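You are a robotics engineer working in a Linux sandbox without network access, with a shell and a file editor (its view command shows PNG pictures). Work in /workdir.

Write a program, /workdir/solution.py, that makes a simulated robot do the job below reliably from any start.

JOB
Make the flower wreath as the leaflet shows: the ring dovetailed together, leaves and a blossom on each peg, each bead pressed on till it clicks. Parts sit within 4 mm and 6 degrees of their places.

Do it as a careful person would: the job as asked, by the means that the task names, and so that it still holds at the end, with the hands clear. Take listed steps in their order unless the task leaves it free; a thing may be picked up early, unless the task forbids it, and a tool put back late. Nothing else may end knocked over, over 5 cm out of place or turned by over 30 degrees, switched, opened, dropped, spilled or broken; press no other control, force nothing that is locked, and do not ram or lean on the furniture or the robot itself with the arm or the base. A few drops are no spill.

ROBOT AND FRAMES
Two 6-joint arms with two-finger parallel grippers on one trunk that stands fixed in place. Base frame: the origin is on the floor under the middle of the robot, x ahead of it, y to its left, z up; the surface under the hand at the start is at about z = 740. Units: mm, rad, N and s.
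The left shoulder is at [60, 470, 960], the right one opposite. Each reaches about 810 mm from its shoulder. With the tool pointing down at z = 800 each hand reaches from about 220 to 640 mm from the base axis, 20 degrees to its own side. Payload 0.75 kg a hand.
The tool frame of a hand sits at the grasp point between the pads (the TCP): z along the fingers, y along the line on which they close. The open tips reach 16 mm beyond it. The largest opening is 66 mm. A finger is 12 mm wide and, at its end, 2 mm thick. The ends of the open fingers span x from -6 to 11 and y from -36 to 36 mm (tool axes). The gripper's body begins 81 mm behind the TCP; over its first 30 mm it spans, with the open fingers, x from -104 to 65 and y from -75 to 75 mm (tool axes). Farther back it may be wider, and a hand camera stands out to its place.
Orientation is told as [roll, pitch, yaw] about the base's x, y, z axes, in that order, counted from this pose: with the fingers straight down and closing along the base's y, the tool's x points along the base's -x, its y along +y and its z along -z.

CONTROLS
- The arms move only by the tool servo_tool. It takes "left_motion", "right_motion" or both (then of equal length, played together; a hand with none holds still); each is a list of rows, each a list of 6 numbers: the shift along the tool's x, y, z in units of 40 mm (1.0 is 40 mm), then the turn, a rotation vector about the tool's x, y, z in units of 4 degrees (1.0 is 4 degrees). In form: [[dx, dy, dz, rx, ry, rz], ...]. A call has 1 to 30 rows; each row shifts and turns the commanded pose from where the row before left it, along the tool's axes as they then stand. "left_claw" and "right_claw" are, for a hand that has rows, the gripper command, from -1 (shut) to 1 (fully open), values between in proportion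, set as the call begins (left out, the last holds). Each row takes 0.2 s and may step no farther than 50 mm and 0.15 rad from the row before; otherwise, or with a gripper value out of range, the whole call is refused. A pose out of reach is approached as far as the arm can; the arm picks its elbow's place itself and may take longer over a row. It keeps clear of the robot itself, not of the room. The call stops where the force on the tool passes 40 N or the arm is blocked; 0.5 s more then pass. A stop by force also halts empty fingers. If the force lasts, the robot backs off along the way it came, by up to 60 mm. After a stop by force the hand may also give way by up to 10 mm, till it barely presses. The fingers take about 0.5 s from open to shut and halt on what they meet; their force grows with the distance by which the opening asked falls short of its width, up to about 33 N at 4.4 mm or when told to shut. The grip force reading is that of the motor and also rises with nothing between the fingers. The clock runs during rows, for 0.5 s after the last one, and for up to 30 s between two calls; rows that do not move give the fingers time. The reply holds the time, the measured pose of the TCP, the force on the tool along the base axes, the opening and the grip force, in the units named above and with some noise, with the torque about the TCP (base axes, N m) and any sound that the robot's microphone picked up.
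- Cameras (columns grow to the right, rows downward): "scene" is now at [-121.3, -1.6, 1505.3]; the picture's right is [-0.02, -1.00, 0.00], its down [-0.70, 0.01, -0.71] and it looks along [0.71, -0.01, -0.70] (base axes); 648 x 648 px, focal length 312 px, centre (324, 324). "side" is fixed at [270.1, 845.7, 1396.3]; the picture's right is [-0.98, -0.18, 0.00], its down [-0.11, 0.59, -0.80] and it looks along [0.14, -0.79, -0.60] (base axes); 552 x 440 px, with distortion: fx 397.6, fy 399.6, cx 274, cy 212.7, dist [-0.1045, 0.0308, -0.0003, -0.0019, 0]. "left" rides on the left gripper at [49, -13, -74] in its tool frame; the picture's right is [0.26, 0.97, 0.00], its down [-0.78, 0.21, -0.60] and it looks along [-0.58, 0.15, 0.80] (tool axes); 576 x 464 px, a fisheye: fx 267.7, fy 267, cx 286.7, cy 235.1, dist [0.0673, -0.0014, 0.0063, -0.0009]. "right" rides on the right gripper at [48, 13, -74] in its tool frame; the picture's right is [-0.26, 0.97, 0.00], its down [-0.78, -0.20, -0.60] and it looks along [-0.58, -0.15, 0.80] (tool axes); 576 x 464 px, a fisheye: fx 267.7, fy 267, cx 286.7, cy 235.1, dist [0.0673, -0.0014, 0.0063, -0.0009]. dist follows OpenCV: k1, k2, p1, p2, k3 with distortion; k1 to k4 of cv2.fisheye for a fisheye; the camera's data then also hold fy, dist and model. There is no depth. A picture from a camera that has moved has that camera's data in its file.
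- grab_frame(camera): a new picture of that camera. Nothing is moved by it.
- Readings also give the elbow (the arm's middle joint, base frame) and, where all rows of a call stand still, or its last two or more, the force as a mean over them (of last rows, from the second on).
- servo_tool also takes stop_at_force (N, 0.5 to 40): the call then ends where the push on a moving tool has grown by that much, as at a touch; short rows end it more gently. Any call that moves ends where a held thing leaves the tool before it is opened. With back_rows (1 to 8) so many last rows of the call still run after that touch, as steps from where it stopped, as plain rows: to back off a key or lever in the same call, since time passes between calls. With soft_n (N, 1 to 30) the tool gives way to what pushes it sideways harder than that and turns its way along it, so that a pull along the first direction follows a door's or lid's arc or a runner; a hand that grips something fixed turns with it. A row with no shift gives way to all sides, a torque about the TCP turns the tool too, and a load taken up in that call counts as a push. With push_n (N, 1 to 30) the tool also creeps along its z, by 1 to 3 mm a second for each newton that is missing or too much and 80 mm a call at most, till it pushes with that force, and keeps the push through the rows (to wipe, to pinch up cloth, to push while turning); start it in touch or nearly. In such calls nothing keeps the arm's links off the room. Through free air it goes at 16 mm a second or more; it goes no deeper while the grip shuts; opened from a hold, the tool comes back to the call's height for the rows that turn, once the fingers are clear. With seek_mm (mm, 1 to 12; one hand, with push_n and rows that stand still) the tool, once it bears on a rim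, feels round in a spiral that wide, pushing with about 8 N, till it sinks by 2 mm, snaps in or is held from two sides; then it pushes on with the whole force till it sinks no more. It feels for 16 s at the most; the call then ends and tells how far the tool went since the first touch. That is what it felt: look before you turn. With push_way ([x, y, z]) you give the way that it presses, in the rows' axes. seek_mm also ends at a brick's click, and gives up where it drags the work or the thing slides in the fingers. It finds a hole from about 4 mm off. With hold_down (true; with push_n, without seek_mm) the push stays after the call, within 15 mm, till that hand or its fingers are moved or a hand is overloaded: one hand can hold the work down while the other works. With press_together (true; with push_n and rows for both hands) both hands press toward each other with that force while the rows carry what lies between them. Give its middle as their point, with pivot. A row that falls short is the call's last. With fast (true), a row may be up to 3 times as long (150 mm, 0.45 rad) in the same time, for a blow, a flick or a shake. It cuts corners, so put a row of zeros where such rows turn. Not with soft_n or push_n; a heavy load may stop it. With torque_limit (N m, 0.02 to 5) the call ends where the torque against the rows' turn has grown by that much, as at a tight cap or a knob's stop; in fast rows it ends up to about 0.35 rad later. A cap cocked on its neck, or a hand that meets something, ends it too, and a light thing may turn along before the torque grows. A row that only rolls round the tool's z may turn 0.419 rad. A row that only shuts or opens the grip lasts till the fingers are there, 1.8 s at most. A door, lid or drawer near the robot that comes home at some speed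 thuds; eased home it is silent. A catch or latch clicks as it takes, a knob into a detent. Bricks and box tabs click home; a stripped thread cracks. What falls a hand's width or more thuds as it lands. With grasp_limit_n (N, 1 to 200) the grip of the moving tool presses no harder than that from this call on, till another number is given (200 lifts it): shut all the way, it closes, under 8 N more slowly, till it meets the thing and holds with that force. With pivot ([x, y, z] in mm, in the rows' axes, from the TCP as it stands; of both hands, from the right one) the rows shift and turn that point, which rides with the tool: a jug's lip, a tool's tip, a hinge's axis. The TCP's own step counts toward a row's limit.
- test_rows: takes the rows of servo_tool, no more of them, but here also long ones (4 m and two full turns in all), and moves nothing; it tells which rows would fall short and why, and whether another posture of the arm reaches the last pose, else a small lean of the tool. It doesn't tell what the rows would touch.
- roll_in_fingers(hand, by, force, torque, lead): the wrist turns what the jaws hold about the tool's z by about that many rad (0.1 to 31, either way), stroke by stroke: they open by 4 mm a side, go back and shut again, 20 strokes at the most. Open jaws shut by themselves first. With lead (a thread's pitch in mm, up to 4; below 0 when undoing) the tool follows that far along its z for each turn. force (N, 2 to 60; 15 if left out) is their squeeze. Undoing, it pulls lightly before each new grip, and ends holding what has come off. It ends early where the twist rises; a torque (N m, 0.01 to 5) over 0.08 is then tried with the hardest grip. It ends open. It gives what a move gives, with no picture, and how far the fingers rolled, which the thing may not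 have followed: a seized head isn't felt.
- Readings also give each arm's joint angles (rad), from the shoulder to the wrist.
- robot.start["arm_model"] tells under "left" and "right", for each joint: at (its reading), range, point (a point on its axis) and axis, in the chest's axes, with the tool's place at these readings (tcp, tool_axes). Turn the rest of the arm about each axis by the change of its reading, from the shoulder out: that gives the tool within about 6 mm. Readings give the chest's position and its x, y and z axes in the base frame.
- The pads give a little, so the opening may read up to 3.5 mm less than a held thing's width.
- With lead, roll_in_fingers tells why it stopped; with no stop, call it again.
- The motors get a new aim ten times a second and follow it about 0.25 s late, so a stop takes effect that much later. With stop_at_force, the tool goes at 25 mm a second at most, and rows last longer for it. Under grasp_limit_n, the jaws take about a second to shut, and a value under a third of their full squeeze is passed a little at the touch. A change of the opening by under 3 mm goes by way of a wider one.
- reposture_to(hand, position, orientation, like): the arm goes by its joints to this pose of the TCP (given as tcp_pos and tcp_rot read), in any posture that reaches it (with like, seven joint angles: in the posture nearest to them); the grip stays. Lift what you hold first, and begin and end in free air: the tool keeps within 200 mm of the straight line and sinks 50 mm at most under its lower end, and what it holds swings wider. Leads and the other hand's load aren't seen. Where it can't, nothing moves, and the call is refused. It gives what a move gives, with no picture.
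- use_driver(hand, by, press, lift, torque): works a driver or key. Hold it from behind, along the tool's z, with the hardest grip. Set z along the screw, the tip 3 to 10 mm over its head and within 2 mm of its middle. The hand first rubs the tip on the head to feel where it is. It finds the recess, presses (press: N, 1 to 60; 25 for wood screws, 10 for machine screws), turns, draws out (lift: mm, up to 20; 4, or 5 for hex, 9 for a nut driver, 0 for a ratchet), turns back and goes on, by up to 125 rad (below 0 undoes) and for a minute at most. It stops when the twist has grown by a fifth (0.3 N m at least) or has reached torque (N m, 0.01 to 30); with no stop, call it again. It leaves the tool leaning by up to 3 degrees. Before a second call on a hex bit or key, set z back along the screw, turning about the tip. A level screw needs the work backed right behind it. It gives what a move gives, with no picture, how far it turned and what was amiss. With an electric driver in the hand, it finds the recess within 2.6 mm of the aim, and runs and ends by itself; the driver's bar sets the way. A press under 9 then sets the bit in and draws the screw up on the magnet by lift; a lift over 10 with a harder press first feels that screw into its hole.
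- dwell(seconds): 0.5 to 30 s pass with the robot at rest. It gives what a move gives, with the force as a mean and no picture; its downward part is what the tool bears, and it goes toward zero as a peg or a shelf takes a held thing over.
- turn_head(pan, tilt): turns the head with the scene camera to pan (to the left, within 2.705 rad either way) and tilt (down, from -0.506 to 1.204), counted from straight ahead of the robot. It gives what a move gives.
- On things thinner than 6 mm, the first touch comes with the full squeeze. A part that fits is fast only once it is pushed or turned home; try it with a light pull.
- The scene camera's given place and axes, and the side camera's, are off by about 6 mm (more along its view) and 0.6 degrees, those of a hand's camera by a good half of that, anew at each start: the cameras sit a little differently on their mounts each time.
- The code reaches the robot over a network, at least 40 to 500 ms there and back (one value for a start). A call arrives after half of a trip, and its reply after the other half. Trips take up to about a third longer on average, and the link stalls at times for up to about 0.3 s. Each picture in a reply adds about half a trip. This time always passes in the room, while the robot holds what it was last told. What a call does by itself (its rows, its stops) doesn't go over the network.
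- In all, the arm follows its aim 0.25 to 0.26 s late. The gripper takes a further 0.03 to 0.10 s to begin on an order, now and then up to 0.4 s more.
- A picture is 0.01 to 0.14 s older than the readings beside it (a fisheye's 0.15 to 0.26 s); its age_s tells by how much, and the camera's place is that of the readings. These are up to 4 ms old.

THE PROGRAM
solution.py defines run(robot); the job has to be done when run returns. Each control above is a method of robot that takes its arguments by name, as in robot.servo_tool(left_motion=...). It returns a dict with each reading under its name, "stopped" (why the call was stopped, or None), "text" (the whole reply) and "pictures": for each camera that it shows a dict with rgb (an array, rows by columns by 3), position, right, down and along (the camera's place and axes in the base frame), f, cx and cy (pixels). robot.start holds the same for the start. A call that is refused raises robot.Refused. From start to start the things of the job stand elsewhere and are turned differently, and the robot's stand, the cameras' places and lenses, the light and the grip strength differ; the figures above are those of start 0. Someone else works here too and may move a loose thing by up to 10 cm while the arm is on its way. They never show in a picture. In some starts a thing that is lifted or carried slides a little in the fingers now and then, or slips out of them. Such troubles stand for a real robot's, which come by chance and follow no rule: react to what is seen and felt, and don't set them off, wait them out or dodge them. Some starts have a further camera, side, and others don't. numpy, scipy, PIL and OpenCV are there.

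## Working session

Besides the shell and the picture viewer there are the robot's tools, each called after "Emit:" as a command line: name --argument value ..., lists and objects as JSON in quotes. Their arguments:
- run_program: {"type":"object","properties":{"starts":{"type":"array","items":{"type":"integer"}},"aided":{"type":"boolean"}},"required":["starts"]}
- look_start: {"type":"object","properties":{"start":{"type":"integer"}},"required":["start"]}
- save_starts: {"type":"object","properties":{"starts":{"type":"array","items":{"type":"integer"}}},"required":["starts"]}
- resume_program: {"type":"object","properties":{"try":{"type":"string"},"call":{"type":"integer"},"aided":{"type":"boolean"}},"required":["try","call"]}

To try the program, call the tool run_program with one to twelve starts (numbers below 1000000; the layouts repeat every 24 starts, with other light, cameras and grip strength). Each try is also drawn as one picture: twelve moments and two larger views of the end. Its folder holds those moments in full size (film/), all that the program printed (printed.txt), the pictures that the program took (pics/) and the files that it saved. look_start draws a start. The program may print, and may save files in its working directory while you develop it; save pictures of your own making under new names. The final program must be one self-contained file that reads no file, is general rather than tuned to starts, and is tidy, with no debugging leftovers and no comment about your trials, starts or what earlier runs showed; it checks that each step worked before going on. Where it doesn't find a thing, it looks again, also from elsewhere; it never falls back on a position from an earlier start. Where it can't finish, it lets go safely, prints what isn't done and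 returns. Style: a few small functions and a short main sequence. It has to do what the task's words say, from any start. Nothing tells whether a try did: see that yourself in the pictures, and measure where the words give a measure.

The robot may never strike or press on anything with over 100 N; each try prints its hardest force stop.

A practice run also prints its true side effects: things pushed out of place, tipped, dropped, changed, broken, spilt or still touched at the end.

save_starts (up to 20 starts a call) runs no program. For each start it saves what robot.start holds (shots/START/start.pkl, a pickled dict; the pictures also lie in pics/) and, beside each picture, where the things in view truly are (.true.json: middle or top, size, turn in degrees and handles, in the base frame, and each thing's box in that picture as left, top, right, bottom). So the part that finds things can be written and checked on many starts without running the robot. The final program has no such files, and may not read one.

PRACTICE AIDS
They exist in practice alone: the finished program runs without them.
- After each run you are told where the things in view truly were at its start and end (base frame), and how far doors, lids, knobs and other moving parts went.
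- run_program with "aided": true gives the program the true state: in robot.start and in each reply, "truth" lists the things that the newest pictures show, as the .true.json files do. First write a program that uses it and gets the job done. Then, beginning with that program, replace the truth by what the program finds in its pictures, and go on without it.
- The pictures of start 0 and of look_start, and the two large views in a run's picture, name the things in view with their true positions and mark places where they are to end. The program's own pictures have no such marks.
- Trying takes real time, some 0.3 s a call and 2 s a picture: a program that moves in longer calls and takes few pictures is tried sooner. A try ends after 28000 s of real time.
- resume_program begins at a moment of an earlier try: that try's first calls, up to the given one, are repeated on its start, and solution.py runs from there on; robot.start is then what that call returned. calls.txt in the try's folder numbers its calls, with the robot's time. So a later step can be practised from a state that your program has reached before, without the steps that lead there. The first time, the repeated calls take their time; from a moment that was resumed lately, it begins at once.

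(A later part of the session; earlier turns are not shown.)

```bash
cd /workdir && cat src/f_plan.py src/d_arms.py
```

```text
# ----------------------------------------------------------------------------- planning

# Where a part can be held: a frame whose x runs from finger to finger, the width there, and a penalty.
HOLDS = {
    "bow": [(raised(round_ring(radians(angle)), 3), 42, abs(angle) / 30) for angle in (-12, 12, -22, 22)],
    "segment": [(raised(round_ring(radians(angle)), 3), 42, abs(angle) / 30) for angle in (0, -11, 11, -22, 22)]
               + [(pose((0, 0, 16), k * pi / 4 * UP), 6, 20) for k in range(4)],
    "leaf": [(about("z", pi / 2), 20.4, 0)] + [(pose((x, 0, 0), pi / 2 * UP), 44.5, 0.7) for x in (-27, 27)],
    "bead": [(pose((0, 0, -2.5), (k + 4) * pi / 8 * UP), 16, 0) for k in range(8)],
    **{hue: [(spin @ pose((2.5, 0, -1.3)), 50, 0) for spin in spins(hue)] for hue in BLOSSOM_ORDER},
}
LEANS = radians([-42, -32, -22, -11, 0, 11, 21, 30, 37])
FINGER_GAP = 4.5
DETOUR = 9.0
Move = collections.namedtuple("Move", "cost arm thing grasp width goal")


def tipped(thing, T):
    return thing.kind == "bead" and tilt_of(T) > 0.8


def grasps(thing, T, ground):
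    """All grasps of a thing that lies at T: the hand's poses in its frame, the widths and the penalties."""
    frame, holds, found = np.eye(4), HOLDS[thing.kind], []
    if tipped(thing, T):
        frame, holds = about("y", -tilt_of(T)), holds[:1] + [(hold, width, 25) for hold, width, _ in holds[1:]]
    for (hold, width, penalty), side, lean in itertools.product(holds, (-1, 1), LEANS):
        slant = np.sin(lean)
        lift = max(2.5 * abs(slant), min(0, ground - T[2, 3]) + 0.5 + 5 * abs(slant) - hold[2, 3])
        tips = pose((-4 * slant * (thing.kind in SYMMETRY), 0, lift), (0, lean, 0))
        found.append((frame @ hold @ about("z", side * pi / 2) @ tips @ DOWN, width, penalty + 4 * (lean - 0.15) ** 2))
    return [np.array(column) for column in zip(*found)]


def hand_points(width):
    """Points on all that the fingers sweep as they shut on this width, and round the gripper's body."""
    finger = np.array([(x, y, -back) for back in (0, 4, 9, 15, 22, 30, 40, 55, 70)
                       for x in np.linspace(-5 - back / 3, 5 + back / 4, 4)
                       for y in (back / 10, FINGER_GAP + 1.7 + 0.45 * back)])
    body = [(x, y, z) for x, z, half in ((-112, -112, 30), (-90, -114, 30), (-35, -90, 80), (25, -90, 80),
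                                         (60, -72, 30), (75, -86, 30)) for y in np.arange(-half, half + 1, 10)]
    return np.vstack(both_fingers(finger, width) + [body])


def clearance(world, points, things):
    """For each row of points, how near it comes to the table or one of the things. Height counts more."""
    room = 3 * (points[..., 2] - TABLE).min(1)
    low, high = points.min(1), points.max(1)
    for thing in things:
        near = norm(np.clip(thing.at, low, high) - thing.at, axis=1) < thing.size + 15
        if near.any():
            local = apply(inv(thing.T), points[near])
            for solid in thing.solids:
                distance = np.maximum(solid.beside(local), 3 * (local[..., 2] - solid.high))
                room[near] = np.minimum(room[near], distance.min(1))
    return room


def effort(world, arm, thing, hands, widths, among=True):
    """What it costs to hold the thing with each of these hand poses; infinite where that cannot be done."""
    shape, hands = hands.shape[:-2], hands.reshape(-1, 4, 4)
    cost, widths = arm.strain(hands), np.broadcast_to(widths, shape).ravel()
    others = [other for other in world.boards + world.fixtures + world.parts if other is not thing]
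    for width in set(widths[np.isfinite(cost)]) if among else ():
        alike = np.flatnonzero(np.isfinite(cost) & (widths == width))
        for some in np.array_split(alike, 1 + len(alike) // 1000):
            room = clearance(world, apply(hands[some], hand_points(width)), others)
            cost[some] += np.where(room > -1, 4 * np.exp(-room.clip(-1) / 1.2), np.inf)
    return cost.reshape(shape)


def blindness(world, thing, goals, hands):
    """For each goal and grasp of a segment, how badly the camera would show the joints to be made."""
    costs = np.zeros((len(goals), len(hands)))
    ring = [segment.at for segment in world.ring().values() if thing.solids[0] is BOARD and segment is not thing]
    ahead = {way: apply(inv(hands), joint(way))[..., 0].mean(1) for way in (-1, 1)}
    for cost, goal in zip(costs, goals if ring else ()):
        ways = [way for way in (-1, 1) if norm(ring - (goal @ round_ring(way * pi / 3))[:3, 3], axis=1).min() < 12]
        if len(ways) == 1:
            cost += np.interp(ahead[ways[0]], (-30, -5, 5, 35, 52, 62), (14, 7, 0, 0.5, 4.5, 14))
        elif ways:
            cost += np.interp(np.maximum(*ahead.values()), (10, 28, 40, 52, 62), (8, 0, 0.5, 2.5, 14))
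    return costs


def put_effort(world, arm, thing, turned, hands, widths, among):
    """What it costs to put the thing down, for each goal, each of its like turns and each grasp."""
    return (1.5 * effort(world, arm, thing, raised(turned, 2)[:, :, None] @ hands, widths, among)
            + blindness(world, thing, turned[:, 0], hands)[:, None])


def like_turns(thing, goals):
    """For each goal the poses that are as good."""
    places = np.array([pose(goal[:3, 3]) for goal in goals])[:, None]
    return places @ spins(thing.kind) @ inv(places) @ np.array(goals)[:, None]


def direct_moves(world, thing, goals, among=True):
    """For each goal the cheapest way to carry the thing there in one grasp.

    With among the hand keeps clear of what lies about the goals now. Each failure varies the choice.
    """
    hands, widths, penalties = grasps(thing, thing.T, world.ground(thing.at[None])[0])
    penalties += min(thing.failures, 3) * np.random.default_rng(thing.failures).uniform(-1, 1, len(hands))
    turned = like_turns(thing, goals)
    costs = np.full((len(goals), 2, turned.shape[1], len(hands)), np.inf)
    for side, arm in enumerate(world.arms):
        pick = penalties + effort(world, arm, thing, thing.T @ hands, widths)
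        good = np.isfinite(pick)
        if good.any():
            costs[:, side][..., good] = pick[good] + put_effort(world, arm, thing, turned, hands[good], widths[good], among)
    best = [np.unravel_index(cost.argmin(), cost.shape) for cost in costs]
    return [Move(cost.min(), world.arms[side], thing, hands[k], widths[k], goal[spin])
            for cost, goal, (side, spin, k) in zip(costs, turned, best)]


def free_spots(world, thing, for_long=False):
    """Level poses on the mat or a tray with room round the thing; for_long, clear of the ring's place too."""
    places = at_height(grid((326, -400), (660, 600), 22).reshape(-1, 2), TABLE)
    places[:, 2] = world.ground(places) - thing.solids[0].low
    yaws = np.arange(0, 2 * pi / len(spins(thing.kind)) - 0.01, pi / 6)
    spots = np.array([pose(at, yaw * UP) for at in places for yaw in yaws])
    rim = thing.solids[0].rim[::5]
    points = apply(spots, at_height(np.vstack([disc(24), rim + 12 * unit(rim), rim / 2]), thing.solids[0].low))
    step = world.ground(points) - points[..., 2]
    others = [other for other in world.boards + world.fixtures + world.parts if other is not thing]
    good = (step[:, :16].min(1) > -1) & (step.max(1) < 1) & (points[:, 0, 2] > TABLE + 1)
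    if for_long:
        good &= abs(norm(points[..., :2] - world.middle, axis=-1) - RING).min(1) > 38
    return spots[good][clearance(world, points[good] + 5 * UP, others) > 6]


def move_aside(world, thing, goals, for_long=False):
    """The cheapest move to a free spot from which the thing can go on to one of the goals."""
    spots = free_spots(world, thing, for_long)
    if tipped(thing, thing.T):
        return turn_bead(world, thing, spots)
    hands, widths, penalties = grasps(thing, np.eye(4), thing.solids[0].low)
    ends = {arm: penalties + put_effort(world, arm, thing, like_turns(thing, goals), hands, widths, not for_long).min((0, 1))
            for arm in world.arms}
    for among in (False, True):
        onward = [(ends[arm] + effort(world, arm, thing, spots[:, None] @ hands, widths, among)).min(1) for arm in ends]
        moves = direct_moves(world, thing, spots, among)
        order = np.argsort(np.min(onward, axis=0).clip(0, 3 * DETOUR) + [move.cost / 2 for move in moves])
        spots = spots[order[:24]]
    return moves[order[0]]


def turn_bead(world, bead, spots):
    """The move that brings a tipped bead as near to upright as one grasp allows."""
    spots = spots[::1 + len(spots) // 40]
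    moves = [move for tilt in (0.1, 0.3, 0.5, pi / 2, 2) if tilt < tilt_of(bead.T) + 0.3
             for move in direct_moves(world, bead, raised(spots, bead_height(tilt) - bead_height(0)) @ about("y", tilt))]
    return min(moves, key=lambda move: move.cost + 15 * tilt_of(move.goal))


def direct_costs(world, things, goals):
    """A table of what it costs to bring each thing to each goal; a detour is the dearest way."""
    return np.reshape([min(move.cost, DETOUR) for thing in things for move in direct_moves(world, thing, goals, False)],
                      (-1, len(goals)))


def choose(world, things, goals, blockers):
    """The one of these like things that should go to the first goal, when the others go to the other goals."""
    costs = direct_costs(world, things, goals)
    costs[:, 0] += [norm(thing.at[:2] - world.middle) / 200 + thing.failures ** 2 - 6 * (thing in blockers) - 1000
                    for thing in things]
    return things[linear_sum_assignment(costs.T)[1][0]]


def nearest_spot(world, arm):
    """A free spot for what the arm holds, which it reaches with little effort."""
    thing = arm.held
    lie = about("y", tilt_of(thing.pose) * tipped(thing, thing.pose))
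    spots = like_turns(thing, free_spots(world, thing) @ lie).reshape(-1, 4, 4)
    costs = arm.strain(spots @ inv(thing.T)) + norm(spots[:, :3, 3] - thing.at, axis=1) / 100
    some = np.argsort(costs)[:100]
    return spots[some[np.argmin(costs[some] + effort(world, arm, thing, raised(spots[some], 2) @ inv(thing.T), arm.opening))]]


def plan_ring(world):
    """The bow's pose that leaves the least awkward work, and the number of the place to fill last."""
    mat = world.of_kind("mat")[0]
    world.middle = apply(mat.T, (-40, np.clip(-mat.at[1], -8, 8), 0))[:2]
    places = [pose((*world.middle, MAT), radians(10 * k) * UP) @ pose((RING, 0, 0)) for k in range(36)]
    total = np.zeros(36)
    for kind in SETS:
        costs = direct_costs(world, world.of_kind(kind), [place @ SEATS[kind] for place in places])
        for turn in range(36):
            table = costs[:, (turn + 6 * np.array(PLACES[kind])) % 36]
            total[turn] += table[linear_sum_assignment(table)].sum()
    bow = places[total.argmin()]
    hands, _, penalties = grasps(Thing("segment", pose()), pose(), 0)
    return bow, min(PLACES["segment"], key=lambda k: (
        penalties + world.arms[0].strain(bow @ round_ring(k * pi / 3) @ hands)).min())


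def gap_in(ring, k):
    """The pose that the neighbours ask of segment number k."""
    poses = [ring[(k + way) % 6].T @ round_ring(-way * pi / 3) for way in (-1, 1) if (k + way) % 6 in ring]
    return flat(stepped(poses[0], step_to(poses[0], poses[-1]) / 2), MAT)


def seat_of(ring, kind, k):
    """The pose that the ring asks of the part of this kind at place number k."""
    return gap_in(ring, k) if LAYERS[kind] == 0 else flat(ring[k].T, MAT) @ SEATS[kind]


def in_place(world, thing, k):
    """Whether the thing sits where it belongs at place number k. The bow alone just lies level on the ring's line."""
    ring = world.ring()
    if LAYERS[thing.kind]:
        return thing.sits(seat_of(ring, thing.kind, k))
    beside = [j % 6 for j in (k - 1, k + 1) if j % 6 in ring]
    if thing.kind == "bow" and not beside:
        return thing.sits(flat(thing.T, MAT)) and norm(apply(thing.T, (-RING, 0, 0))[:2] - world.middle) < 20
    return any(thing.sits(gap_in({j: ring[j]}, k)) for j in beside)


def in_the_way(world, kind, goal, things):
    """Those of the things that lie on this place or where the fingers need room."""
    solid = SHAPES[kind][0]
    margin = solid.rim + 10 * solid.ways[:, [1, 0]] * (1, -1)
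    points = apply(flat(goal, MAT), at_height(np.vstack([margin, solid.rim, solid.rim / 2]), 2))[None]
    return [thing for thing in things if clearance(world, points, [thing])[0] < 7]
# --------------------------------------------------------------------------------- arms

UPPER_ARM, FOREARM, WRIST = np.array([59.55, 0, 300]), 300, 199.75
STRAIGHT = np.arctan2(UPPER_ARM[0], UPPER_ARM[2])
DOWN = np.diag([-1.0, 1, -1, 1])
TIPS = pose((4.3, 0, 15.55))
LOWEST, HIGHEST = np.array([(-1.5, -0.8, 0.42, -2.9, 0.35, -2.9), (1.5, 1.19, 2.7, 2.9, 2.1, 2.9)])
SPARE = np.array([0.3, 0.03, 0.12, 0.13, 0.08, 0.13])
STIFFNESS = np.array([43, 265, 227, 78, 37, 10]) * 1e3  # N mm per rad
HOUSING_ENDS, BODY_FRONT = np.array([(-112, 0, -115), (75, 0, -90)]), 182


class Trouble(Exception):
    """A step did not work out."""


def chain(q):
    """The tool's pose, seen from the shoulder, at these joint angles."""
    return (about("z", q[0]) @ about("y", q[1]) @ pose(UPPER_ARM, (0, q[2], 0)) @ about("z", q[3])
            @ pose(FOREARM * UP, (0, q[4], 0)) @ pose(WRIST * UP, q[5] * UP))


def unchain(T):
    """The joint angles for one pose of the tool or for many."""
    x, y, z = (T[..., :3, 3] - WRIST * T[..., :3, 2]).T
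    upper = norm(UPPER_ARM)
    bend = np.arccos(np.clip((x * x + y * y + z * z - upper ** 2 - FOREARM ** 2) / (2 * upper * FOREARM), -1, 1))
    swing = np.arctan2(y, x)
    lean = np.arctan2(np.hypot(x, y), z) - np.arctan2(FOREARM * np.sin(bend), upper + FOREARM * np.cos(bend))
    along = at_height(polar(np.sin(lean + bend), swing), 0) + np.multiply.outer(np.cos(lean + bend), UP)
    across = at_height(polar(1, swing + pi / 2), 0)
    R = np.stack([np.cross(across, along), across, along], -2) @ T[..., :3, :3]
    return np.stack([swing, lean - STRAIGHT, bend + STRAIGHT, np.arctan2(R[..., 1, 2], R[..., 0, 2]),
                     tilt_of(R), np.arctan2(R[..., 2, 1], -R[..., 2, 0])], -1)


def loads(q):
    """The part of its greatest load that each joint bears."""
    _, shoulder, elbow, roll, wrist, _ = q.T
    out, up = np.sin(shoulder + elbow), np.cos(shoulder + elbow)
    return np.stack([0 * out, np.sin(shoulder + STRAIGHT), out, out * np.sin(roll) * np.sin(wrist),
                     out * np.cos(roll) * np.cos(wrist) + up * np.sin(wrist), 0 * out], -1)


def friction(q):
    """By how much the command leads each joint when that turns backward, and when forward."""
    middle = np.array([0, -16 - 16 * loads(q)[1], -4, -0.5, 0, 0])
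    play = np.array([2.9, 16 + 5 * loads(q)[1], 6, 2.3, 3.7, 3.4])
    return np.array([middle - play, middle + play]) / 1000


def both_fingers(points, opening):
    return [(points + (0, opening / 2, 0)) * (1, side, 1) for side in (1, -1)]


class Head:
    """The scene camera and the errors of its given pose."""

    def __init__(self, robot, belief):
        self.robot, self.errors, self.cast, self.read = robot, np.zeros(6), np.zeros(2), None
        belief.add(self, spread(6, 10, 0.7, 0.7))

    def correct(self, change):
        self.errors += change

    def eye(self):
        return stepped(self.read, self.errors)

    def slopes(self):
        return np.eye(6)

    def view(self):
        picture = self.robot.grab_frame(camera="scene")["pictures"]["scene"]
        self.read = camera_pose(picture)
        return View(picture, self.eye(), self.cast)


class Arm:
    """An arm with its camera. The hand's frame lies between the finger tips.

    The errors are six each of: joint offsets, sag, base pose, hand pose, and a rest that
    changes with the posture.
    """
    REST = spread(0.9, 0.9, 0.25, 0.25)
    DOUBT = np.diag(np.r_[[0.06 ** 2] * 6, [0.02 ** 2] * 6, np.diag(spread(5, 5, 0.5, 0.5)),
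                          np.diag(spread(1.5, 1.5, 0.4, 0.4)), np.diag(REST)])

    def __init__(self, robot, belief, side):
        self.robot, self.belief, self.side, self.sign = robot, belief, side, 1 if side == "left" else -1
        self.shoulder = pose((60, 470 * self.sign, 960))
        self.errors, self.cast, self.held, self.parked = np.zeros(30), np.zeros(2), None, False
        belief.add(self, self.DOUBT)
        tool, picture = self.tool_in(robot.start), robot.start["pictures"][side]
        self.mount = self.given_mount = inv(tool @ TIPS) @ camera_pose(picture)
        self.q = self.command = unchain(inv(self.shoulder) @ tool)
        self.trim, self.opening, self.mounts = np.zeros((2, 6)), robot.start[side + "_gripper_width"], []
        self.find_fingers(View(picture, self.eye(), self.cast))

    def call(self, control, **arguments):
        """Calls a control of the robot, and listens for a held bead snapping on or popping off."""
        try:
            reply = getattr(self.robot, control)(**arguments)
        except self.robot.Refused as refusal:
            raise Trouble(f"the {self.side} arm refuses: {refusal}") from None
        for sound in re.findall("snap|click|pop", reply["text"].partition("heard:")[2]):
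            if self.held and self.held.kind == "bead":
                self.held.clicked = sound != "pop"
        return reply

    def correct(self, change):
        self.errors += change

    def hand(self, q=None, errors=None):
        """The hand's true pose at these joint readings."""
        q = self.q if q is None else q
        offset, sag, base, tool, rest = (self.errors if errors is None else errors).reshape(5, 6)
        return stepped(stepped(self.shoulder, base) @ chain(q + offset + sag * loads(q)) @ TIPS, tool + rest)

    def joints_for(self, hands):
        offset, sag, base, tool, rest = self.errors.reshape(5, 6)
        q = unchain(inv(stepped(self.shoulder, base)) @ hands @ inv(stepped(TIPS, tool + rest))) - offset
        return q - sag * loads(q - sag * loads(q))

    def strain(self, hands):
        """How awkward these poses are for the arm; infinite where it does not reach."""
        q = self.joints_for(hands)
        q[:, 2] += min(0, self.errors[2] + self.errors[8] + 0.05)
        room = np.minimum(q - LOWEST, HIGHEST - q)
        nearness = np.exp(-room.clip(0) / (0.1, 0.05, 0.3, 0.15, 0.15, 0.15))
        clear = apply(hands, HOUSING_ENDS)[..., 0].min(1) > BODY_FRONT
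        return np.where(clear & (room.min(1) > 0), nearness @ (1, 2, 5, 1, 2, 1), np.inf)

    def reaches(self, hand):
        q = self.joints_for(hand)
        return (q > LOWEST - SPARE).all() and (q < HIGHEST + SPARE).all()

    def eye(self):
        return self.hand() @ self.mount

    def slopes(self):
        """The camera's step for a unit of each error."""
        hand = self.hand()
        steps = [step_to(hand, self.hand(errors=self.errors + change)) for change in 1e-3 * np.eye(30)]
        return adjoint(inv(self.mount)) @ np.transpose(steps) * 1e3

    def learn_hand(self, step, covariance):
        """The hand truly lies about this step from where it is thought to be."""
        weight = inv(covariance)
        self.belief.learn(self.belief.rows((self, adjoint(self.mount) @ self.slopes())), weight, weight @ step)

    def tool_in(self, reply):
        roll, pitch, yaw = reply[self.side + "_tcp_rot"]
        return pose(reply[self.side + "_tcp_pos"], yaw * UP) @ about("y", pitch) @ about("x", roll) @ DOWN

    def note(self, tool):
        """Takes in a new reading of the tool's pose."""
        q = unchain(inv(self.shoulder) @ tool)
        kept = np.exp(-norm(q - self.q) / 0.8)
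        self.errors[24:] *= kept
        self.belief.fade(self.span[24:], kept, self.REST)
        self.q = q

    def view(self):
        return View(self.call("grab_frame", camera=self.side)["pictures"][self.side], self.eye(), self.cast)

    def hide_hand(self, view):
        view.blind[int(0.86 * len(view.blind)):] = 1
        for points in both_fingers(FINGER, self.opening) + both_fingers(KNUCKLE, self.opening):
            between = np.vstack([np.linspace(a, b, 6) for a, b in itertools.combinations(points, 2)])
            hull = cv2.convexHull(np.int32(view.pixels(between, self.hand())))
            cv2.fillPoly(view.blind, [hull], 1)
            cv2.polylines(view.blind, [hull], True, 1, 5)

    def find_fingers(self, view):
        """Measures how the camera sits on the hand, from the finger tips. Two pictures have to agree."""
        tips, hand = [Lump(points, "black") for points in both_fingers(TIP, self.opening)], view.T @ inv(self.given_mount)
        prior = adjoint(self.mount) @ spread(3, 3, 0.35, 0.35) @ adjoint(self.mount).T
        guesses = [hand @ pose((x, y, 0)) for x in range(-12, 13, 3) for y in range(-9, 10, 3)]
        fit = max((Fit(view, tips, hand, prior, guess=guess) for guess in guesses), key=lambda fit: fit.hits)
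        if fit.share < 0.45:
            return False
        mount = inv(fit.T) @ view.T
        agreed = any(norm(step_to(mount, other)[:3]) < 0.7 for other in self.mounts)
        self.mounts.append(mount)
        self.mount = mount if agreed else self.mount
        return agreed

    def reposture(self, q):
        """Goes by the joints through free air. The commanded pose is known afresh after that."""
        tool = self.shoulder @ chain(q)
        R = tool @ DOWN
        angles = [np.arctan2(R[2, 1], R[2, 2]), -np.arcsin(R[2, 0]), yaw_of(R)]
        like = np.insert(q * (-self.sign, 1, 1, -self.sign, 1, -self.sign), 2, 0)
        self.call("reposture_to", hand=self.side, position=tool[:3, 3].tolist(),
                  orientation=np.array(angles).tolist(), like=like.tolist())
        self.command = q
        self.send([q])

    def send(self, commands, opening=None):
        """Plays these commanded joint angles, one a row."""
        claw = {} if opening is None else {self.side + "_claw": float(np.clip(opening / 33 - 1, -1, 1))}
        self.parked = False
        for first in range(0, len(commands), 30):
            poses = [chain(q) for q in [self.command, *commands[first:first + 30]]]
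            rows = [step_to(a, b) / np.repeat([40, radians(4)], 3) for a, b in zip(poses, poses[1:])]
            reply = self.call("servo_tool", **{self.side + "_motion": np.array(rows).tolist()}, **claw)
            self.command, self.opening = commands[:first + 30][-1], reply[self.side + "_gripper_width"]
            self.note(self.tool_in(reply))
            if reply["stopped"] or "out of reach" in reply["text"]:
                self.command = self.q
                raise Trouble(f"the {self.side} arm stopped: {reply['stopped'] or 'out of reach'}")

    def follow(self, path, opening=None, rest=2, free=True):
        """Goes through these joint readings, with the command ahead of each joint by its friction.

        What a move through free air falls short by goes into the friction's trim.
        """
        rows, reached = [self.command], self.q
        for q in np.clip(path, LOWEST - SPARE, HIGHEST + SPARE):
            backward, forward = friction(q) + self.trim
            way = np.tanh((q - reached) / 0.0007)
            command = q + (forward + backward + way * (forward - backward)) / 2
            step = step_to(chain(rows[-1]), chain(command))
            count = 1 + int(max(norm(step[:3]) / 45, norm(step[3:]) / 0.135))
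            rows.extend(np.linspace(rows[-1], command, count + 1)[1:])
            reached = np.clip(reached, command - forward, command - backward)
        self.send(rows[1:] + rows[-1:] * rest, opening)
        if free:
            self.trim += (0.15 + np.outer((-0.05, 0.05), way)) * (abs(way) > 0.9) * np.clip(q - self.q, -0.006, 0.006)
            self.trim -= 0.02 * (self.trim - self.trim.mean(0))

    def glide(self, hand, pace=15, **options):
        """Moves the hand in a straight line, by pace mm a row."""
        start = self.hand()
        step = step_to(start, hand)
        shares = np.linspace(0, 1, 2 + int(max(norm(step[:3]), 200 * norm(step[3:])) / pace))[1:]
        self.follow([self.joints_for(stepped(start, step * share)) for share in shares], **options)

    def lead_per_newton(self):
        """How far each joint's command must lead for the hand to press straight down with 1 N."""
        levers = [self.hand(self.q + change)[2, 3] - self.hand()[2, 3] for change in 1e-3 * np.eye(6)]
        return -1e3 * np.array(levers) / STIFFNESS

    def grip(self, opening):
        """Moves the fingers alone."""
        self.send([self.command] * 3, opening)
```

```bash
cd /workdir && cat dev/debug.py dev/rp.py dev/replay.py dev/t_seam.py dev/sub.py; cat dev/lg.sh
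```

```text
import pickle as _pk, time as _time, traceback as _tb, zlib as _zl
np.set_printoptions(precision=1,suppress=True,linewidth=200)
_G=dict(clock=0,pic=0,calls=0,truth=None,snaps=[],moves=[],fits=[],world=None)
_out=open('log.txt','w');_print=print
def print(*a): str(a[0]).startswith('Mishap') or _print(*a,file=_out,flush=True)
def _say(*a): print('%4.0f'%_G['clock'],*a)
def _f(T): return '(%.1f %.1f %.1f y%.1f t%.1f)'%(*T[:3,3],np.degrees(yaw_of(T)),np.degrees(tilt_of(T)))
def _s(s): return '[%.1f %.1f %.1f|%.1f %.1f %.1f]'%(*s[:3],*np.degrees(s[3:]))
def _name(t):
    w=_G['world'];return t.kind[:2]+str((w.of_kind(t.kind)+[t]).index(t))
class _Robot:
    def __init__(s,r): s.r=r;s.start=r.start;s.Refused=r.Refused
    def __getattr__(s,n):
        def call(**k):
            o=getattr(s.r,n)(**k);_G['calls']+=1;_G['clock']=o.get('clock',_G['clock']);_G['truth']=o.get('truth');_G['reply']=o
            if n=='grab_frame': _G['pic']+=1;_G['meta']={a:b for a,b in o['pictures'][k['camera']].items() if a!='rgb'}
            if _G['clock']>_CAP: raise RuntimeError('time cap')
            if o.get('stopped'): _say('STOPPED',o['stopped'])
            for l in o['text'].split('\n'):
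                if (n!='grab_frame' or 'heard' in l) and not l.startswith(('left_','right_','clock','chest','head pan','left joints allow','right joints allow','stops so far')): _say('TEXT',l[:150])
            return o
        return call
def _state(w,P=True):
    return dict(P=_zl.compress(np.triu(w.belief.P).tobytes(),1) if P else None,n=len(w.belief.P),things=[(t.kind,t.T.copy(),t.holder.side if t.holder else None,getattr(t,'span',None),g,{k:(v.copy() if k=='misfits' else v) for k,v in vars(t).items() if k not in('T','solids','holder','span','views')}) for g in('boards','parts','fixtures') for t in getattr(w,g)],
        cams=[{k:(v.copy() if hasattr(v,'copy') else v) for k,v in vars(a).items() if k not in('robot','belief','held')} for a in [w.head]+w.arms],middle=getattr(w,'middle',None),extra=dict(wreath={k:_name(t) for k,t in w.wreath.items()}))
def _wrap(owner,name,after=None,before=None):
    g=globals()
    if not owner and name not in g: return
    f=getattr(owner,name) if owner else g[name]
    def h(*a,**k):
        if before: before(*a,**k)
        r=f(*a,**k)
        if after: after(r,*a,**k)
        return r
    if owner: setattr(owner,name,h)
    else: g[name]=h
def _pre_study(w,cam,view,wanted=()): _G['pre']=_state(w);_G['t']=_time.process_time()
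def _post_study(seen,w,cam,view,wanted=()):
    _G['snaps'].append(dict(pic=_G['pic'],meta=_G['meta'],cam=getattr(cam,'side','head'),pre=_G['pre'],post=_state(w,False),wanted=[_name(t) for t in wanted],seen=[_name(t) for t in seen],truth=_G['truth'],call=_G['calls']))
    _say(' look#%d'%_G['pic'],getattr(cam,'side','head')[0],' '.join(sorted(_name(t) for t in seen)),*['MISS '+_name(t) for t in wanted if t not in seen],'%.1fs'%(_time.process_time()-_G['t']))
_wrap(World,'study',_post_study,_pre_study)
_wrap(World,'__init__',lambda r,w,*a:_G.update(world=w))
_wrap(World,'survey',lambda r,w,*a:_say('survey',r and _f(w.boards[0].T)))
_wrap(World,'discover',lambda r,w,*a:r and _G.get('planned') and _say('NEW',*[_name(t)+_f(t.T) for t in r]))
_wrap(None,'gather',lambda r,w,*a:_say('gathered, lacking',w.lacking()),lambda w,*a:_say('GATHER',w.lacking()))
_wrap(None,'strike_off',None,lambda w,t:_say('STRIKE',_name(t),_f(t.T)))
_wrap(World,'unsettle',None,lambda w,t,c:t in w.parts and (c[0,0]>50 or t in w.wreath.values()) and _say('  unsettle',_name(t),'%.0f'%c[0,0]**.5))
_wrap(Arm,'find_fingers',lambda r,a,v:_say('fingers',r,_s(step_to(a.given_mount,(a.mounts or [a.mount])[-1]))))
def _pre_follow(a,path,*x,**k): _G['mv']=dict(side=a.side,q0=a.q.copy(),c0=a.command.copy(),trim=a.trim.copy(),goal=path[-1].copy(),n=len(path),free=k.get('free',True),by=[f.name for f in _tb.extract_stack() if f.name not in('h','glide','_pre_follow')][-2:],t=_G['clock'])
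def _post_follow(r,a,*x,**k):
    if _G.get('press') is not None: _say('  press',a.hand()[:3,3]-_G['press'][:3,3],np.degrees(step_to(_G['press'],a.hand())[3:]),'F',_G['reply'].get(a.side+'_ft_force'),'w',a.opening)
    _G['moves'].append(dict(_G['mv'],q=a.q.copy(),c=a.command.copy(),force=_G['reply'].get(a.side+'_ft_force'),moment=_G['reply'].get(a.side+'_moment')))
_wrap(Arm,'follow',_post_follow,_pre_follow)
_wrap(Arm,'grip',lambda r,a,o:_say(' grip %.1f -> %.1f'%(o,a.opening)))
_wrap(None,'plan_ring',lambda r,w:_G.update(planned=1) or _say('ring',_f(r[0]),r[1],'errors',[np.degrees(a.errors[:6]) for a in w.arms]))
_wrap(None,'grasp',None,lambda w,m:_say('PICK call',_G['calls'],_name(m.thing),m.arm.side,'cost %.1f w%.0f'%(m.cost,m.width),_f(m.thing.T),'lean %.0f'%np.degrees(np.arcsin((m.thing.T@m.grasp)[2,0])),'at',m.grasp[:3,3],'to',_f(m.goal)))
def _pre_line(*a,**k): _G['c']=_G['calls']
_wrap(None,'line_up',lambda r,a,h,t,p=((0,0,0),),*x,**k:_say(' line_up','n',_G['calls']-_G['c'],'off %.2f %.1f'%offset(a,h,p),r[:2,3]),_pre_line)
_wrap(None,'sink',lambda r,a,h,*x,**k:_say(' sink n',_G['calls']-_G['c'],'off %.2f %.1f'%offset(a,h)),_pre_line)
_wrap(None,'advance',None,lambda w,kind,k,b:_G.get('step')!=(kind,k) and (_G.update(step=(kind,k)) or _say('STEP',kind,k)))
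_MAXT=8
def _trouble(s,t):
    Exception.__init__(s,t);_say('TROUBLE',t[:110],[f.name for f in _tb.extract_stack() if f.name not in('h','run','attempt','<module>','_trouble','main','_run_module_as_main','_run_code')][-5:]);_G['troubles']=_G.get('troubles',0)+1;_G['eng']=_G['press']=None
    if _G['troubles']>_MAXT: raise RuntimeError('too many troubles')
Trouble.__init__=_trouble
_wrap(None,'engage',lambda *a,**k:(_G.update(eng=None),_say(' ENGAGED')),lambda w,a,seat,entry,tol,p=((0,0,0),),**k:_G.update(eng=(a,seat,p)))
def _post_look(r,w,arm,*x):
    if _G.get('eng') and arm.held:
        a,seat,p=_G['eng'];D=inv(seat())@a.held.pose;_say('   rel',_s(np.r_[(apply(D,p)-p).mean(0),step_to(np.eye(4),D)[3:]]),'j3 %.2f'%a.q[2])
_wrap(World,'look',_post_look)
def _post_go(r,w,arm,goal):
    t=_G['go'];ring=w.ring();c=[(norm(s[:3]),k,s) for k,g in ring.items() if g is not t for sp in spins(t.kind) for S in ([round_ring(pi/3),round_ring(-pi/3)] if t.kind=='segment' else [SEATS[t.kind]]) for s in [step_to(g.T@S@sp,t.T)] if abs(s[5])<pi/len(spins(t.kind))+.01 and norm(s[:3])<20]
    _say('PUT',_name(t),_f(t.T),*['%d%s'%(k,_s(s)) for _,k,s in c])
_wrap(None,'let_go',_post_go,lambda w,a,g:_G.update(go=a.held,eng=None))
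def _post_bead(r,w,b,c,v): _G.get('planned') and _say(' bead',_name(b),r,_f(b.T),*['%.2f'%(m[0]-m[1:].min()) for m in b.misfits])
_wrap(World,'measure_bead',_post_bead)
def _pre_level(w,t,z,*a):
    if _G.get('planned'): _say(' level',_name(t),'%.1f t%.1f'%(t.at[2]-z,np.degrees(tilt_of(t.T))))
_wrap(World,'level',None,_pre_level)
_wrap(None,'press_home',lambda r,w,a:_G.update(press=None) or _say('PRESSED',a.held.clicked,_f(a.held.pose)),lambda w,a:_G.update(press=a.hand()) or _say('PRESS call',_G['calls'],_f(a.held.pose)))
_CAP=1800
_run=run
def run(robot):
    try: _run(_Robot(robot))
    except Exception: print(_tb.format_exc()[-900 if 'time cap' not in _tb.format_exc() and 'many troub' not in _tb.format_exc() else -20:])
    _say('END calls',_G['calls'],'pics',_G['pic'],'cpu %.0f'%_time.process_time())
    _pk.dump(dict(snaps=_G['snaps'],moves=_G['moves'],npic=_G['pic']),open('log.pkl','wb'))
"""replay helpers: load(run) ; world(snap,'pre'|'post') -> (world, camera, view)"""
from sol import *
import pickle,glob,zlib,sys,time
np.set_printoptions(precision=2,suppress=True,linewidth=200)
def f(T): return '(%.1f %.1f %.1f y%.1f t%.1f)'%(*T[:3,3],np.degrees(yaw_of(T)),np.degrees(tilt_of(T)))
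def s6(s): return '[%.2f %.2f %.2f|%.2f %.2f %.2f]'%(*s[:3],*np.degrees(s[3:]))
def folder(run):
    a,b=run.split('_') if '_' in run else (None,run)
    return sorted(glob.glob('/workdir/runs/%s_start%s'%('%03d'%int(a) if a else '*',b)))[-1]
def load(run):
    d=folder(run);log=pickle.load(open(d+'/log.pkl','rb'))
    pics=sorted([p for p in glob.glob(d+'/pics/*.png') if '/000_' not in p],key=lambda p:int(p.split('/')[-1].split('_')[0]))
    pics=pics[len(pics)-log.get('npic',len(pics)):]
    log['pics']=pics
    for s in log['snaps']: s['file']=pics[s['pic']-1]
    log['by']={s['pic']:s for s in log['snaps']}
    return log
def name(w,t): return t.kind[:2]+str(w.of_kind(t.kind).index(t))
def thing(w,n): return [t for t in w.boards+w.parts+w.fixtures if name(w,t)==n][0]
def restore(st):
    w=World.__new__(World);w.robot=None;w.wreath={};w.lost=set();w.belief=Belief();w.boards,w.parts,w.fixtures=[],[],[]
    if st['P']:
        P=np.frombuffer(zlib.decompress(st['P'])).reshape(st['n'],st['n']);w.belief.P=P+np.triu(P,1).T
    cams=[]
    for cls,d in zip((Head,Arm,Arm),st['cams']):
        c=cls.__new__(cls);c.__dict__.update({k:(v.copy() if hasattr(v,'copy') else v) for k,v in d.items()});c.belief=w.belief;c.held=None;cams.append(c);w.belief.nodes.append(c)
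    w.head,w.arms=cams[0],cams[1:];w.middle=st['middle']
    for kind,T,holder,span,g,*more in st['things']:
        t=Thing(kind,T.copy());getattr(w,g).append(t)
        if more: t.__dict__.update(more[0])
        if span is not None: t.span=span;w.belief.nodes.append(t)
        if holder: t.holder=w.arms[holder=='right'];t.holder.held=t
    for k,v in st.get('extra',{}).items(): setattr(w,k,{a:thing(w,b) for a,b in v.items()})
    return w
def world(s,which='pre'):
    w=restore(s[which]);cam={'head':w.head,'left':w.arms[0],'right':w.arms[1]}[s['cam']]
    v=View(dict(s['meta'],rgb=cv2.imread(s['file'])[...,::-1]),cam.eye(),cam.cast)
    if cam is not w.head: cam.hide_hand(v)
    return w,cam,v
def draw(w,v,sc=1,crop=None,plain=False,label=''):
    im=np.uint8(v.rgb[...,::-1]);x0,y0=0,0
    if crop: x0,y0,x1,y1=crop;im=im[y0:y1,x0:x1]
    im=cv2.resize(im,None,fx=sc,fy=sc,interpolation=cv2.INTER_CUBIC)
    for t in [] if plain else w.boards+w.parts+w.fixtures:
        T=t.pose
        if (inv(v.T)@T)[2,3]<0: continue
        for so in t.solids:
            p=so.edges(lambda p:v.pixels(p,T),apply(inv(T),v.T[:3,3]))[0]
            if not len(p): continue
            px=v.pixels(p,T)
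            for q,ok in zip(px,v.shows(px)):
                c=((q-(x0,y0)+.5)*sc-.5).round().astype(int)
                if ok and 0<=c[0]<im.shape[1] and 0<=c[1]<im.shape[0]: im[c[1]:c[1]+1+(sc>1.4),c[0]:c[0]+1+(sc>1.4)]=(0,0,255) if so.hue else (255,255,0)
        c=(v.pixels(t.at[None])[0]-(x0,y0))*sc
        if abs(c).max()<3000: cv2.putText(im,name(w,t),(int(c[0])+12,int(c[1])-12),0,.4,(255,255,255),1)
    cv2.putText(im,label,(5,18),0,.6,(0,255,255),2)
    return im
def refilter(log,first,last):
    """runs the filter anew over snaps first..last (no handling in between)"""
    w=restore(log['by'][first]['pre'])
    for n in range(first,last+1):
        if n not in log['by']: continue
        s=log['by'][n];w0,c0,v=world(s);c=([w.head]+w.arms)[([w0.head]+w0.arms).index(c0)]
        c.mount,c.opening,c.cast=c0.mount,c0.opening,c0.cast;c.note(c.shoulder@chain(c0.q));v.T=c.eye()
        seen=w.study(c,v,[thing(w,a) for a in s['wanted']])
        yield n,w,c,v,seen
"""replay.py RUN n: each measurement in that picture"""
from rp import *
import sol
bf=sol.best_fit;last=[None]
def spy(*a,**k): last[0]=bf(*a,**k);return last[0]
sol.best_fit=spy
me=World.measure
def m(w,t,a,v,slack=None):
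    last[0]=None;y=yaw_of(w.ring()[0].T) if 0 in w.ring() else 0;H=w.seen_from(a,t);d=np.sqrt(np.diag(H@w.belief.P@H.T));r=me(w,t,a,v,slack);F=last[0]
    if F: print(' ',name(w,t),r,'' if slack is None else 'SLACK','hits',F.hits,'%.2f'%F.share,s6(F.step),'doubt',s6(d),'ring %+.1f'%np.degrees((yaw_of(w.ring()[0].T) if 0 in w.ring() else 0)-y))
    return r
World.measure=m
for a in sys.argv[1:]:
    if '_' in a: log=load(a);continue
    s=log['by'][int(a)];w,c,v=world(s);print(a,s['wanted'],s['post']['extra']['wreath'].values())
    w.study(c,v,[thing(w,n) for n in s['wanted']])
from rp import *
# matched filter of seams over the ring's turn
pts=np.array([(21,0),(6.25,0),(9.8,-12.3),(-9.8,-12.3),(-6.25,0),(-21,0)])+(RING,0)
P=[];W=[]
for a,b in zip(pts,pts[1:]):
    n=int(norm(b-a)/1.2)
    for u in np.linspace(0,1,n+2)[1:-1]: P.append(a+(b-a)*u);W.append(unit(b-a))
R=pose((-RING,0,0))@about('z',pi/6)
P=np.array(P);W=np.array(W);k=abs(P[:,0]-RING)<19.5;P,W=P[k],W[k]
SP=apply(R,at_height(P,8.7));SN=at_height(W[:,::-1]*(1,-1),0)@R[:3,:3].T
def scan(w,v):
    ring=w.ring();grey=np.log(v.rgb.sum(2)+15);eye=v.T[:3,3];out=[];cnt=[]
    for sl in np.arange(-20,20.1,.5):
        vals=[]
        for k,t in ring.items():
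            if (k+1)%6 not in ring: continue
            T=t.T@round_ring(sl/RING);px=v.pixels(SP,T);n=unit(v.pixels(SP+.1*SN,T)-px)
            ok=v.shows(px)&(norm(apply(T,SP)-eye,axis=1)<200)
            for o in w.parts:
                if o.holder or LAYERS[o.kind] or o.kind=='bow':
                    so=o.solids[o.kind=='bow'];ok&=so.crossings(apply(inv(o.pose)@T,SP),apply(inv(o.pose),eye))[0]>1.5
            if ok.any():
                a,b,c=[sample(grey,px[ok]+d*n[ok]) for d in(-2.5,0,2.5)]
                vals+=list((np.minimum(a,c)-b).clip(-.1,.3))
        out.append(np.sum(vals)/(len(vals)+20));cnt.append(len(vals))
    return np.array(out),cnt
for r in sys.argv[1:]:
    log=load(r);row=[]
    for s in log['snaps']:
        if 5<=len(s['pre']['extra']['wreath'])<=8 and s['pic']%2==0:
            w,c,v=world(s);o,cnt=scan(w,v);i=o.argmax()
            if cnt[i]>15: row.append('%d:n%d %.1f %.0f/%.0f'%(s['pic'],cnt[i],i/2-20,1e3*o[i],1e3*o[abs(np.arange(81)-i)>5].max()))
    print(r,' | '.join(row[:22]))
def sub(f,a,b):
    import glob
    f=glob.glob('/workdir/src/'+f+'*.py')[0] if len(f)==1 else '/workdir/'+f
    s=open(f).read();assert s.count(a)==1,(f,s.count(a),a);open(f,'w').write(s.replace(a,b))
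def redef(f,name,new):
    """replaces a def (top level or method) by new text"""
    import glob,ast
    f=glob.glob('/workdir/src/'+f+'*.py')[0];L=open(f).read().split('\n')
    n=[x for x in ast.walk(ast.parse('\n'.join(L))) if isinstance(x,(ast.FunctionDef,ast.ClassDef)) and x.name==name];assert len(n)==1,(name,len(n))
    a,b=n[0].lineno-1,n[0].end_lineno
    if not new.strip():
        while b<len(L) and not L[b].strip(): b+=1
    L[a:b]=new.strip('\n').split('\n') if new.strip() else [];open(f,'w').write('\n'.join(L).rstrip('\n')+'\n')
#!/bin/bash
# lg.sh RUN START [b|-] [t0] [t1]
f=/workdir/runs/$(printf %03d $1)_start$2/log.txt
g() { sed "s/'_run_module_as_main', //;s/'_run_code', //" $f | awk -v a=${1:-0} -v b=${2:-99999} '($1+0>=a && $1+0<=b) || $1+0==0' | cut -c1-150; }
if [ "$3" = b ]; then g $4 $5 | grep -v "look#[0-9]* [lrh] [a-z0-9 ]* [0-9.]*s$\|line_up\|sink n\|grip \| rel \|STEP\|ENGAGED\| level \|fingers True\|  press \|unsettle"
else g $4 $5 | grep -v "look#[0-9]* [lrh] [a-z0-9 ]* [0-9.]*s$"; fi
```

```bash
cd /workdir && dev/lg.sh 20 6 - 130 260 | head -70; echo ------; dev/lg.sh 20 5 b 150 900 | head -50
```

```text
   0 fingers False [4.8 1.4 -4.1|-0.2 -0.2 1.4]
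   0 fingers False [2.6 4.1 -1.1|-0.1 -0.1 0.5]
 134 gathered, lacking set()
 134 ring (543.2 102.2 743.0 y0.0 t0.0) 2 errors [array([ 0.6,  0.3,  0.3, -1.2,  0.2,  5.2]), array([-0.2,  0.3, -0.2,  1.5, -1.4, -1.6])]
 134 STEP bow 0
 134 PICK call 47 se0 left cost 0.6 w42 (499.9 171.6 742.5 y-93.6 t0.4) lean 11 at [0.  0.  3.5] to (480.0 414.0 750.0 y90.0 t0.0)
 157  line_up n 9 off 0.53 4.3 [-2.6  1.1]
 161  sink n 3 off 3.29 10.3
 161 TROUBLE the grasp of the segment failed ['advance', 'lay_down', 'pick', 'grasp']
 165 PICK call 68 se0 left cost 0.4 w42 (499.4 171.9 742.7 y-93.6 t0.2) lean 11 at [0.  0.  3.5] to (480.0 414.0 750.0 y90.0 t0.0)
 180  line_up n 9 off 1.20 4.3 [-0.3  0.9]
 184  sink n 3 off 3.25 10.0
 184 TROUBLE the grasp of the segment failed ['advance', 'lay_down', 'pick', 'grasp']
 188 PICK call 88 se0 left cost -0.4 w42 (499.4 171.6 742.7 y-93.7 t0.6) lean -0 at [-1.7 18.1  3. ] to (524.0 348.0 750.0 y180.0 t0.0)
 210  line_up n 9 off 0.62 3.2 [1.4 0.4]
 214  sink n 3 off 1.39 9.0
 214 TROUBLE the grasp of the segment failed ['advance', 'lay_down', 'pick', 'grasp']
 218 PICK call 109 se0 left cost -1.6 w42 (500.5 171.9 742.5 y-93.6 t0.4) lean 0 at [0. 0. 3.] to (524.0 348.0 750.0 y180.0 t0.0)
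 239  line_up n 9 off 0.09 3.3 [-2.   1.5]
 243  sink n 3 off 1.67 9.0
 243 TROUBLE the grasp of the segment failed ['advance', 'lay_down', 'pick', 'grasp']
 247 PICK call 130 se0 left cost -1.1 w42 (501.1 168.9 743.3 y-94.3 t0.3) lean 11 at [ -1.7 -18.1   3.5] to (502.0 414.0 750.0 y30.0 t0.0)
: too many troubles

------
   0 fingers False [-2.2 3.0 -7.4|0.1 -0.0 0.1]
   0 fingers False [3.0 0.6 -2.7|-0.1 0.0 0.0]
 177 PUT bo0 (520.6 112.7 743.1 y39.4 t0.0)
 177 PICK call 69 se0 left cost 1.8 w42 (414.9 201.6 749.2 y99.7 t9.0) lean 10 at [ -1.7 -18.1   3.5] to (431.6 146.1 743.0 y99.4 t0.0)
 234 PUT se0 (434.5 146.3 742.9 y98.7 t0.0) 0[-0.2 1.0 -0.3|0.0 -0.1 0.3]
 234 PICK call 108 se1 left cost 21.0 w6 (558.1 260.8 746.5 y1.2 t0.1) lean 11 at [ 0.   0.  16.5] to (348.0 -4.0 743.0 y30.0 t0.0)
 288 PUT se1 (348.9 -5.2 743.1 y29.3 t0.1)
 288 PICK call 131 se1 right cost 4.1 w42 (348.9 -5.2 743.1 y29.3 t0.1) lean 37 at [0.  0.  4.5] to (540.4 17.5 743.0 y-21.6 t0.0)
 422 TROUBLE the segment does not go in ['advance', 'dovetail', 'engage']
 455 PUT se1 (457.5 -48.7 742.9 y-90.1 t0.0)
 455 PICK call 260 se1 right cost 4.5 w42 (457.5 -48.7 742.9 y-90.1 t0.0) lean 37 at [0.  0.  4.5] to (540.6 25.8 743.0 y-23.0 t0.0)
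 577 TROUBLE the segment does not go in ['advance', 'dovetail', 'engage']
 611 PUT se1 (458.4 -46.9 742.8 y-89.7 t0.0)
 611 PICK call 380 se1 right cost 4.9 w42 (458.4 -46.9 742.8 y-89.7 t0.0) lean 37 at [0.  0.  4.5] to (546.6 30.9 743.0 y-20.6 t0.0)
 742 TROUBLE the segment does not go in ['advance', 'dovetail', 'engage']
 774 PUT se1 (458.3 -47.4 742.8 y-90.1 t0.0)
 774 PICK call 508 se1 left cost 0.1 w42 (458.3 -47.4 742.8 y-90.1 t0.0) lean 21 at [ -6.9 -35.6   3.9] to (458.0 260.0 750.0 y0.0 t0.0)
 816 PUT se1 (458.3 259.5 750.1 y0.1 t0.1)
 816 PICK call 531 se4 left cost 3.3 w42 (692.1 372.7 739.5 y-155.8 t0.4) lean 30 at [-1.7 18.1  4.2] to (370.0 -4.0 743.0 y-90.0 t0.0)
 870 PUT se4 (369.7 -5.2 743.0 y-90.2 t0.1)
 870 PICK call 555 se4 right cost 7.0 w42 (369.7 -5.2 743.0 y-90.2 t0.1) lean 37 at [ -1.7 -18.1   4.5] to (555.3 37.9 743.0 y-17.6 t0.0)
 890 TEXT right hand out of reach, approached as far as the arm can: row 1 (row 1: the arm would meet the robot's body; short by 8.0 mm and 0.0 rad)
 890 TROUBLE the right arm stopped: out of reach ['pick', 'grasp', 'glide', 'follow', 'send']
 894 PICK call 566 se4 right cost 7.3 w42 (369.5 -5.4 742.8 y-90.1 t0.1) lean 37 at [ -1.7 -18.1   4.5] to (560.2 37.5 743.0 y-17.0 t0.0)
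 897 TEXT right hand out of reach, approached as far as the arm can: row 2 (row 2: the arm would meet the robot's body; short by 12.0 mm and 0.0 rad)
 897 TROUBLE the right arm stopped: out of reach ['pick', 'grasp', 'glide', 'follow', 'send']
 900 PICK call 572 se4 right cost 7.4 w42 (370.0 -5.0 742.8 y-90.0 t0.1) lean 37 at [ -1.7 -18.1   4.5] to (561.2 38.2 743.0 y-16.4 t0.0)
: too many troubles
```

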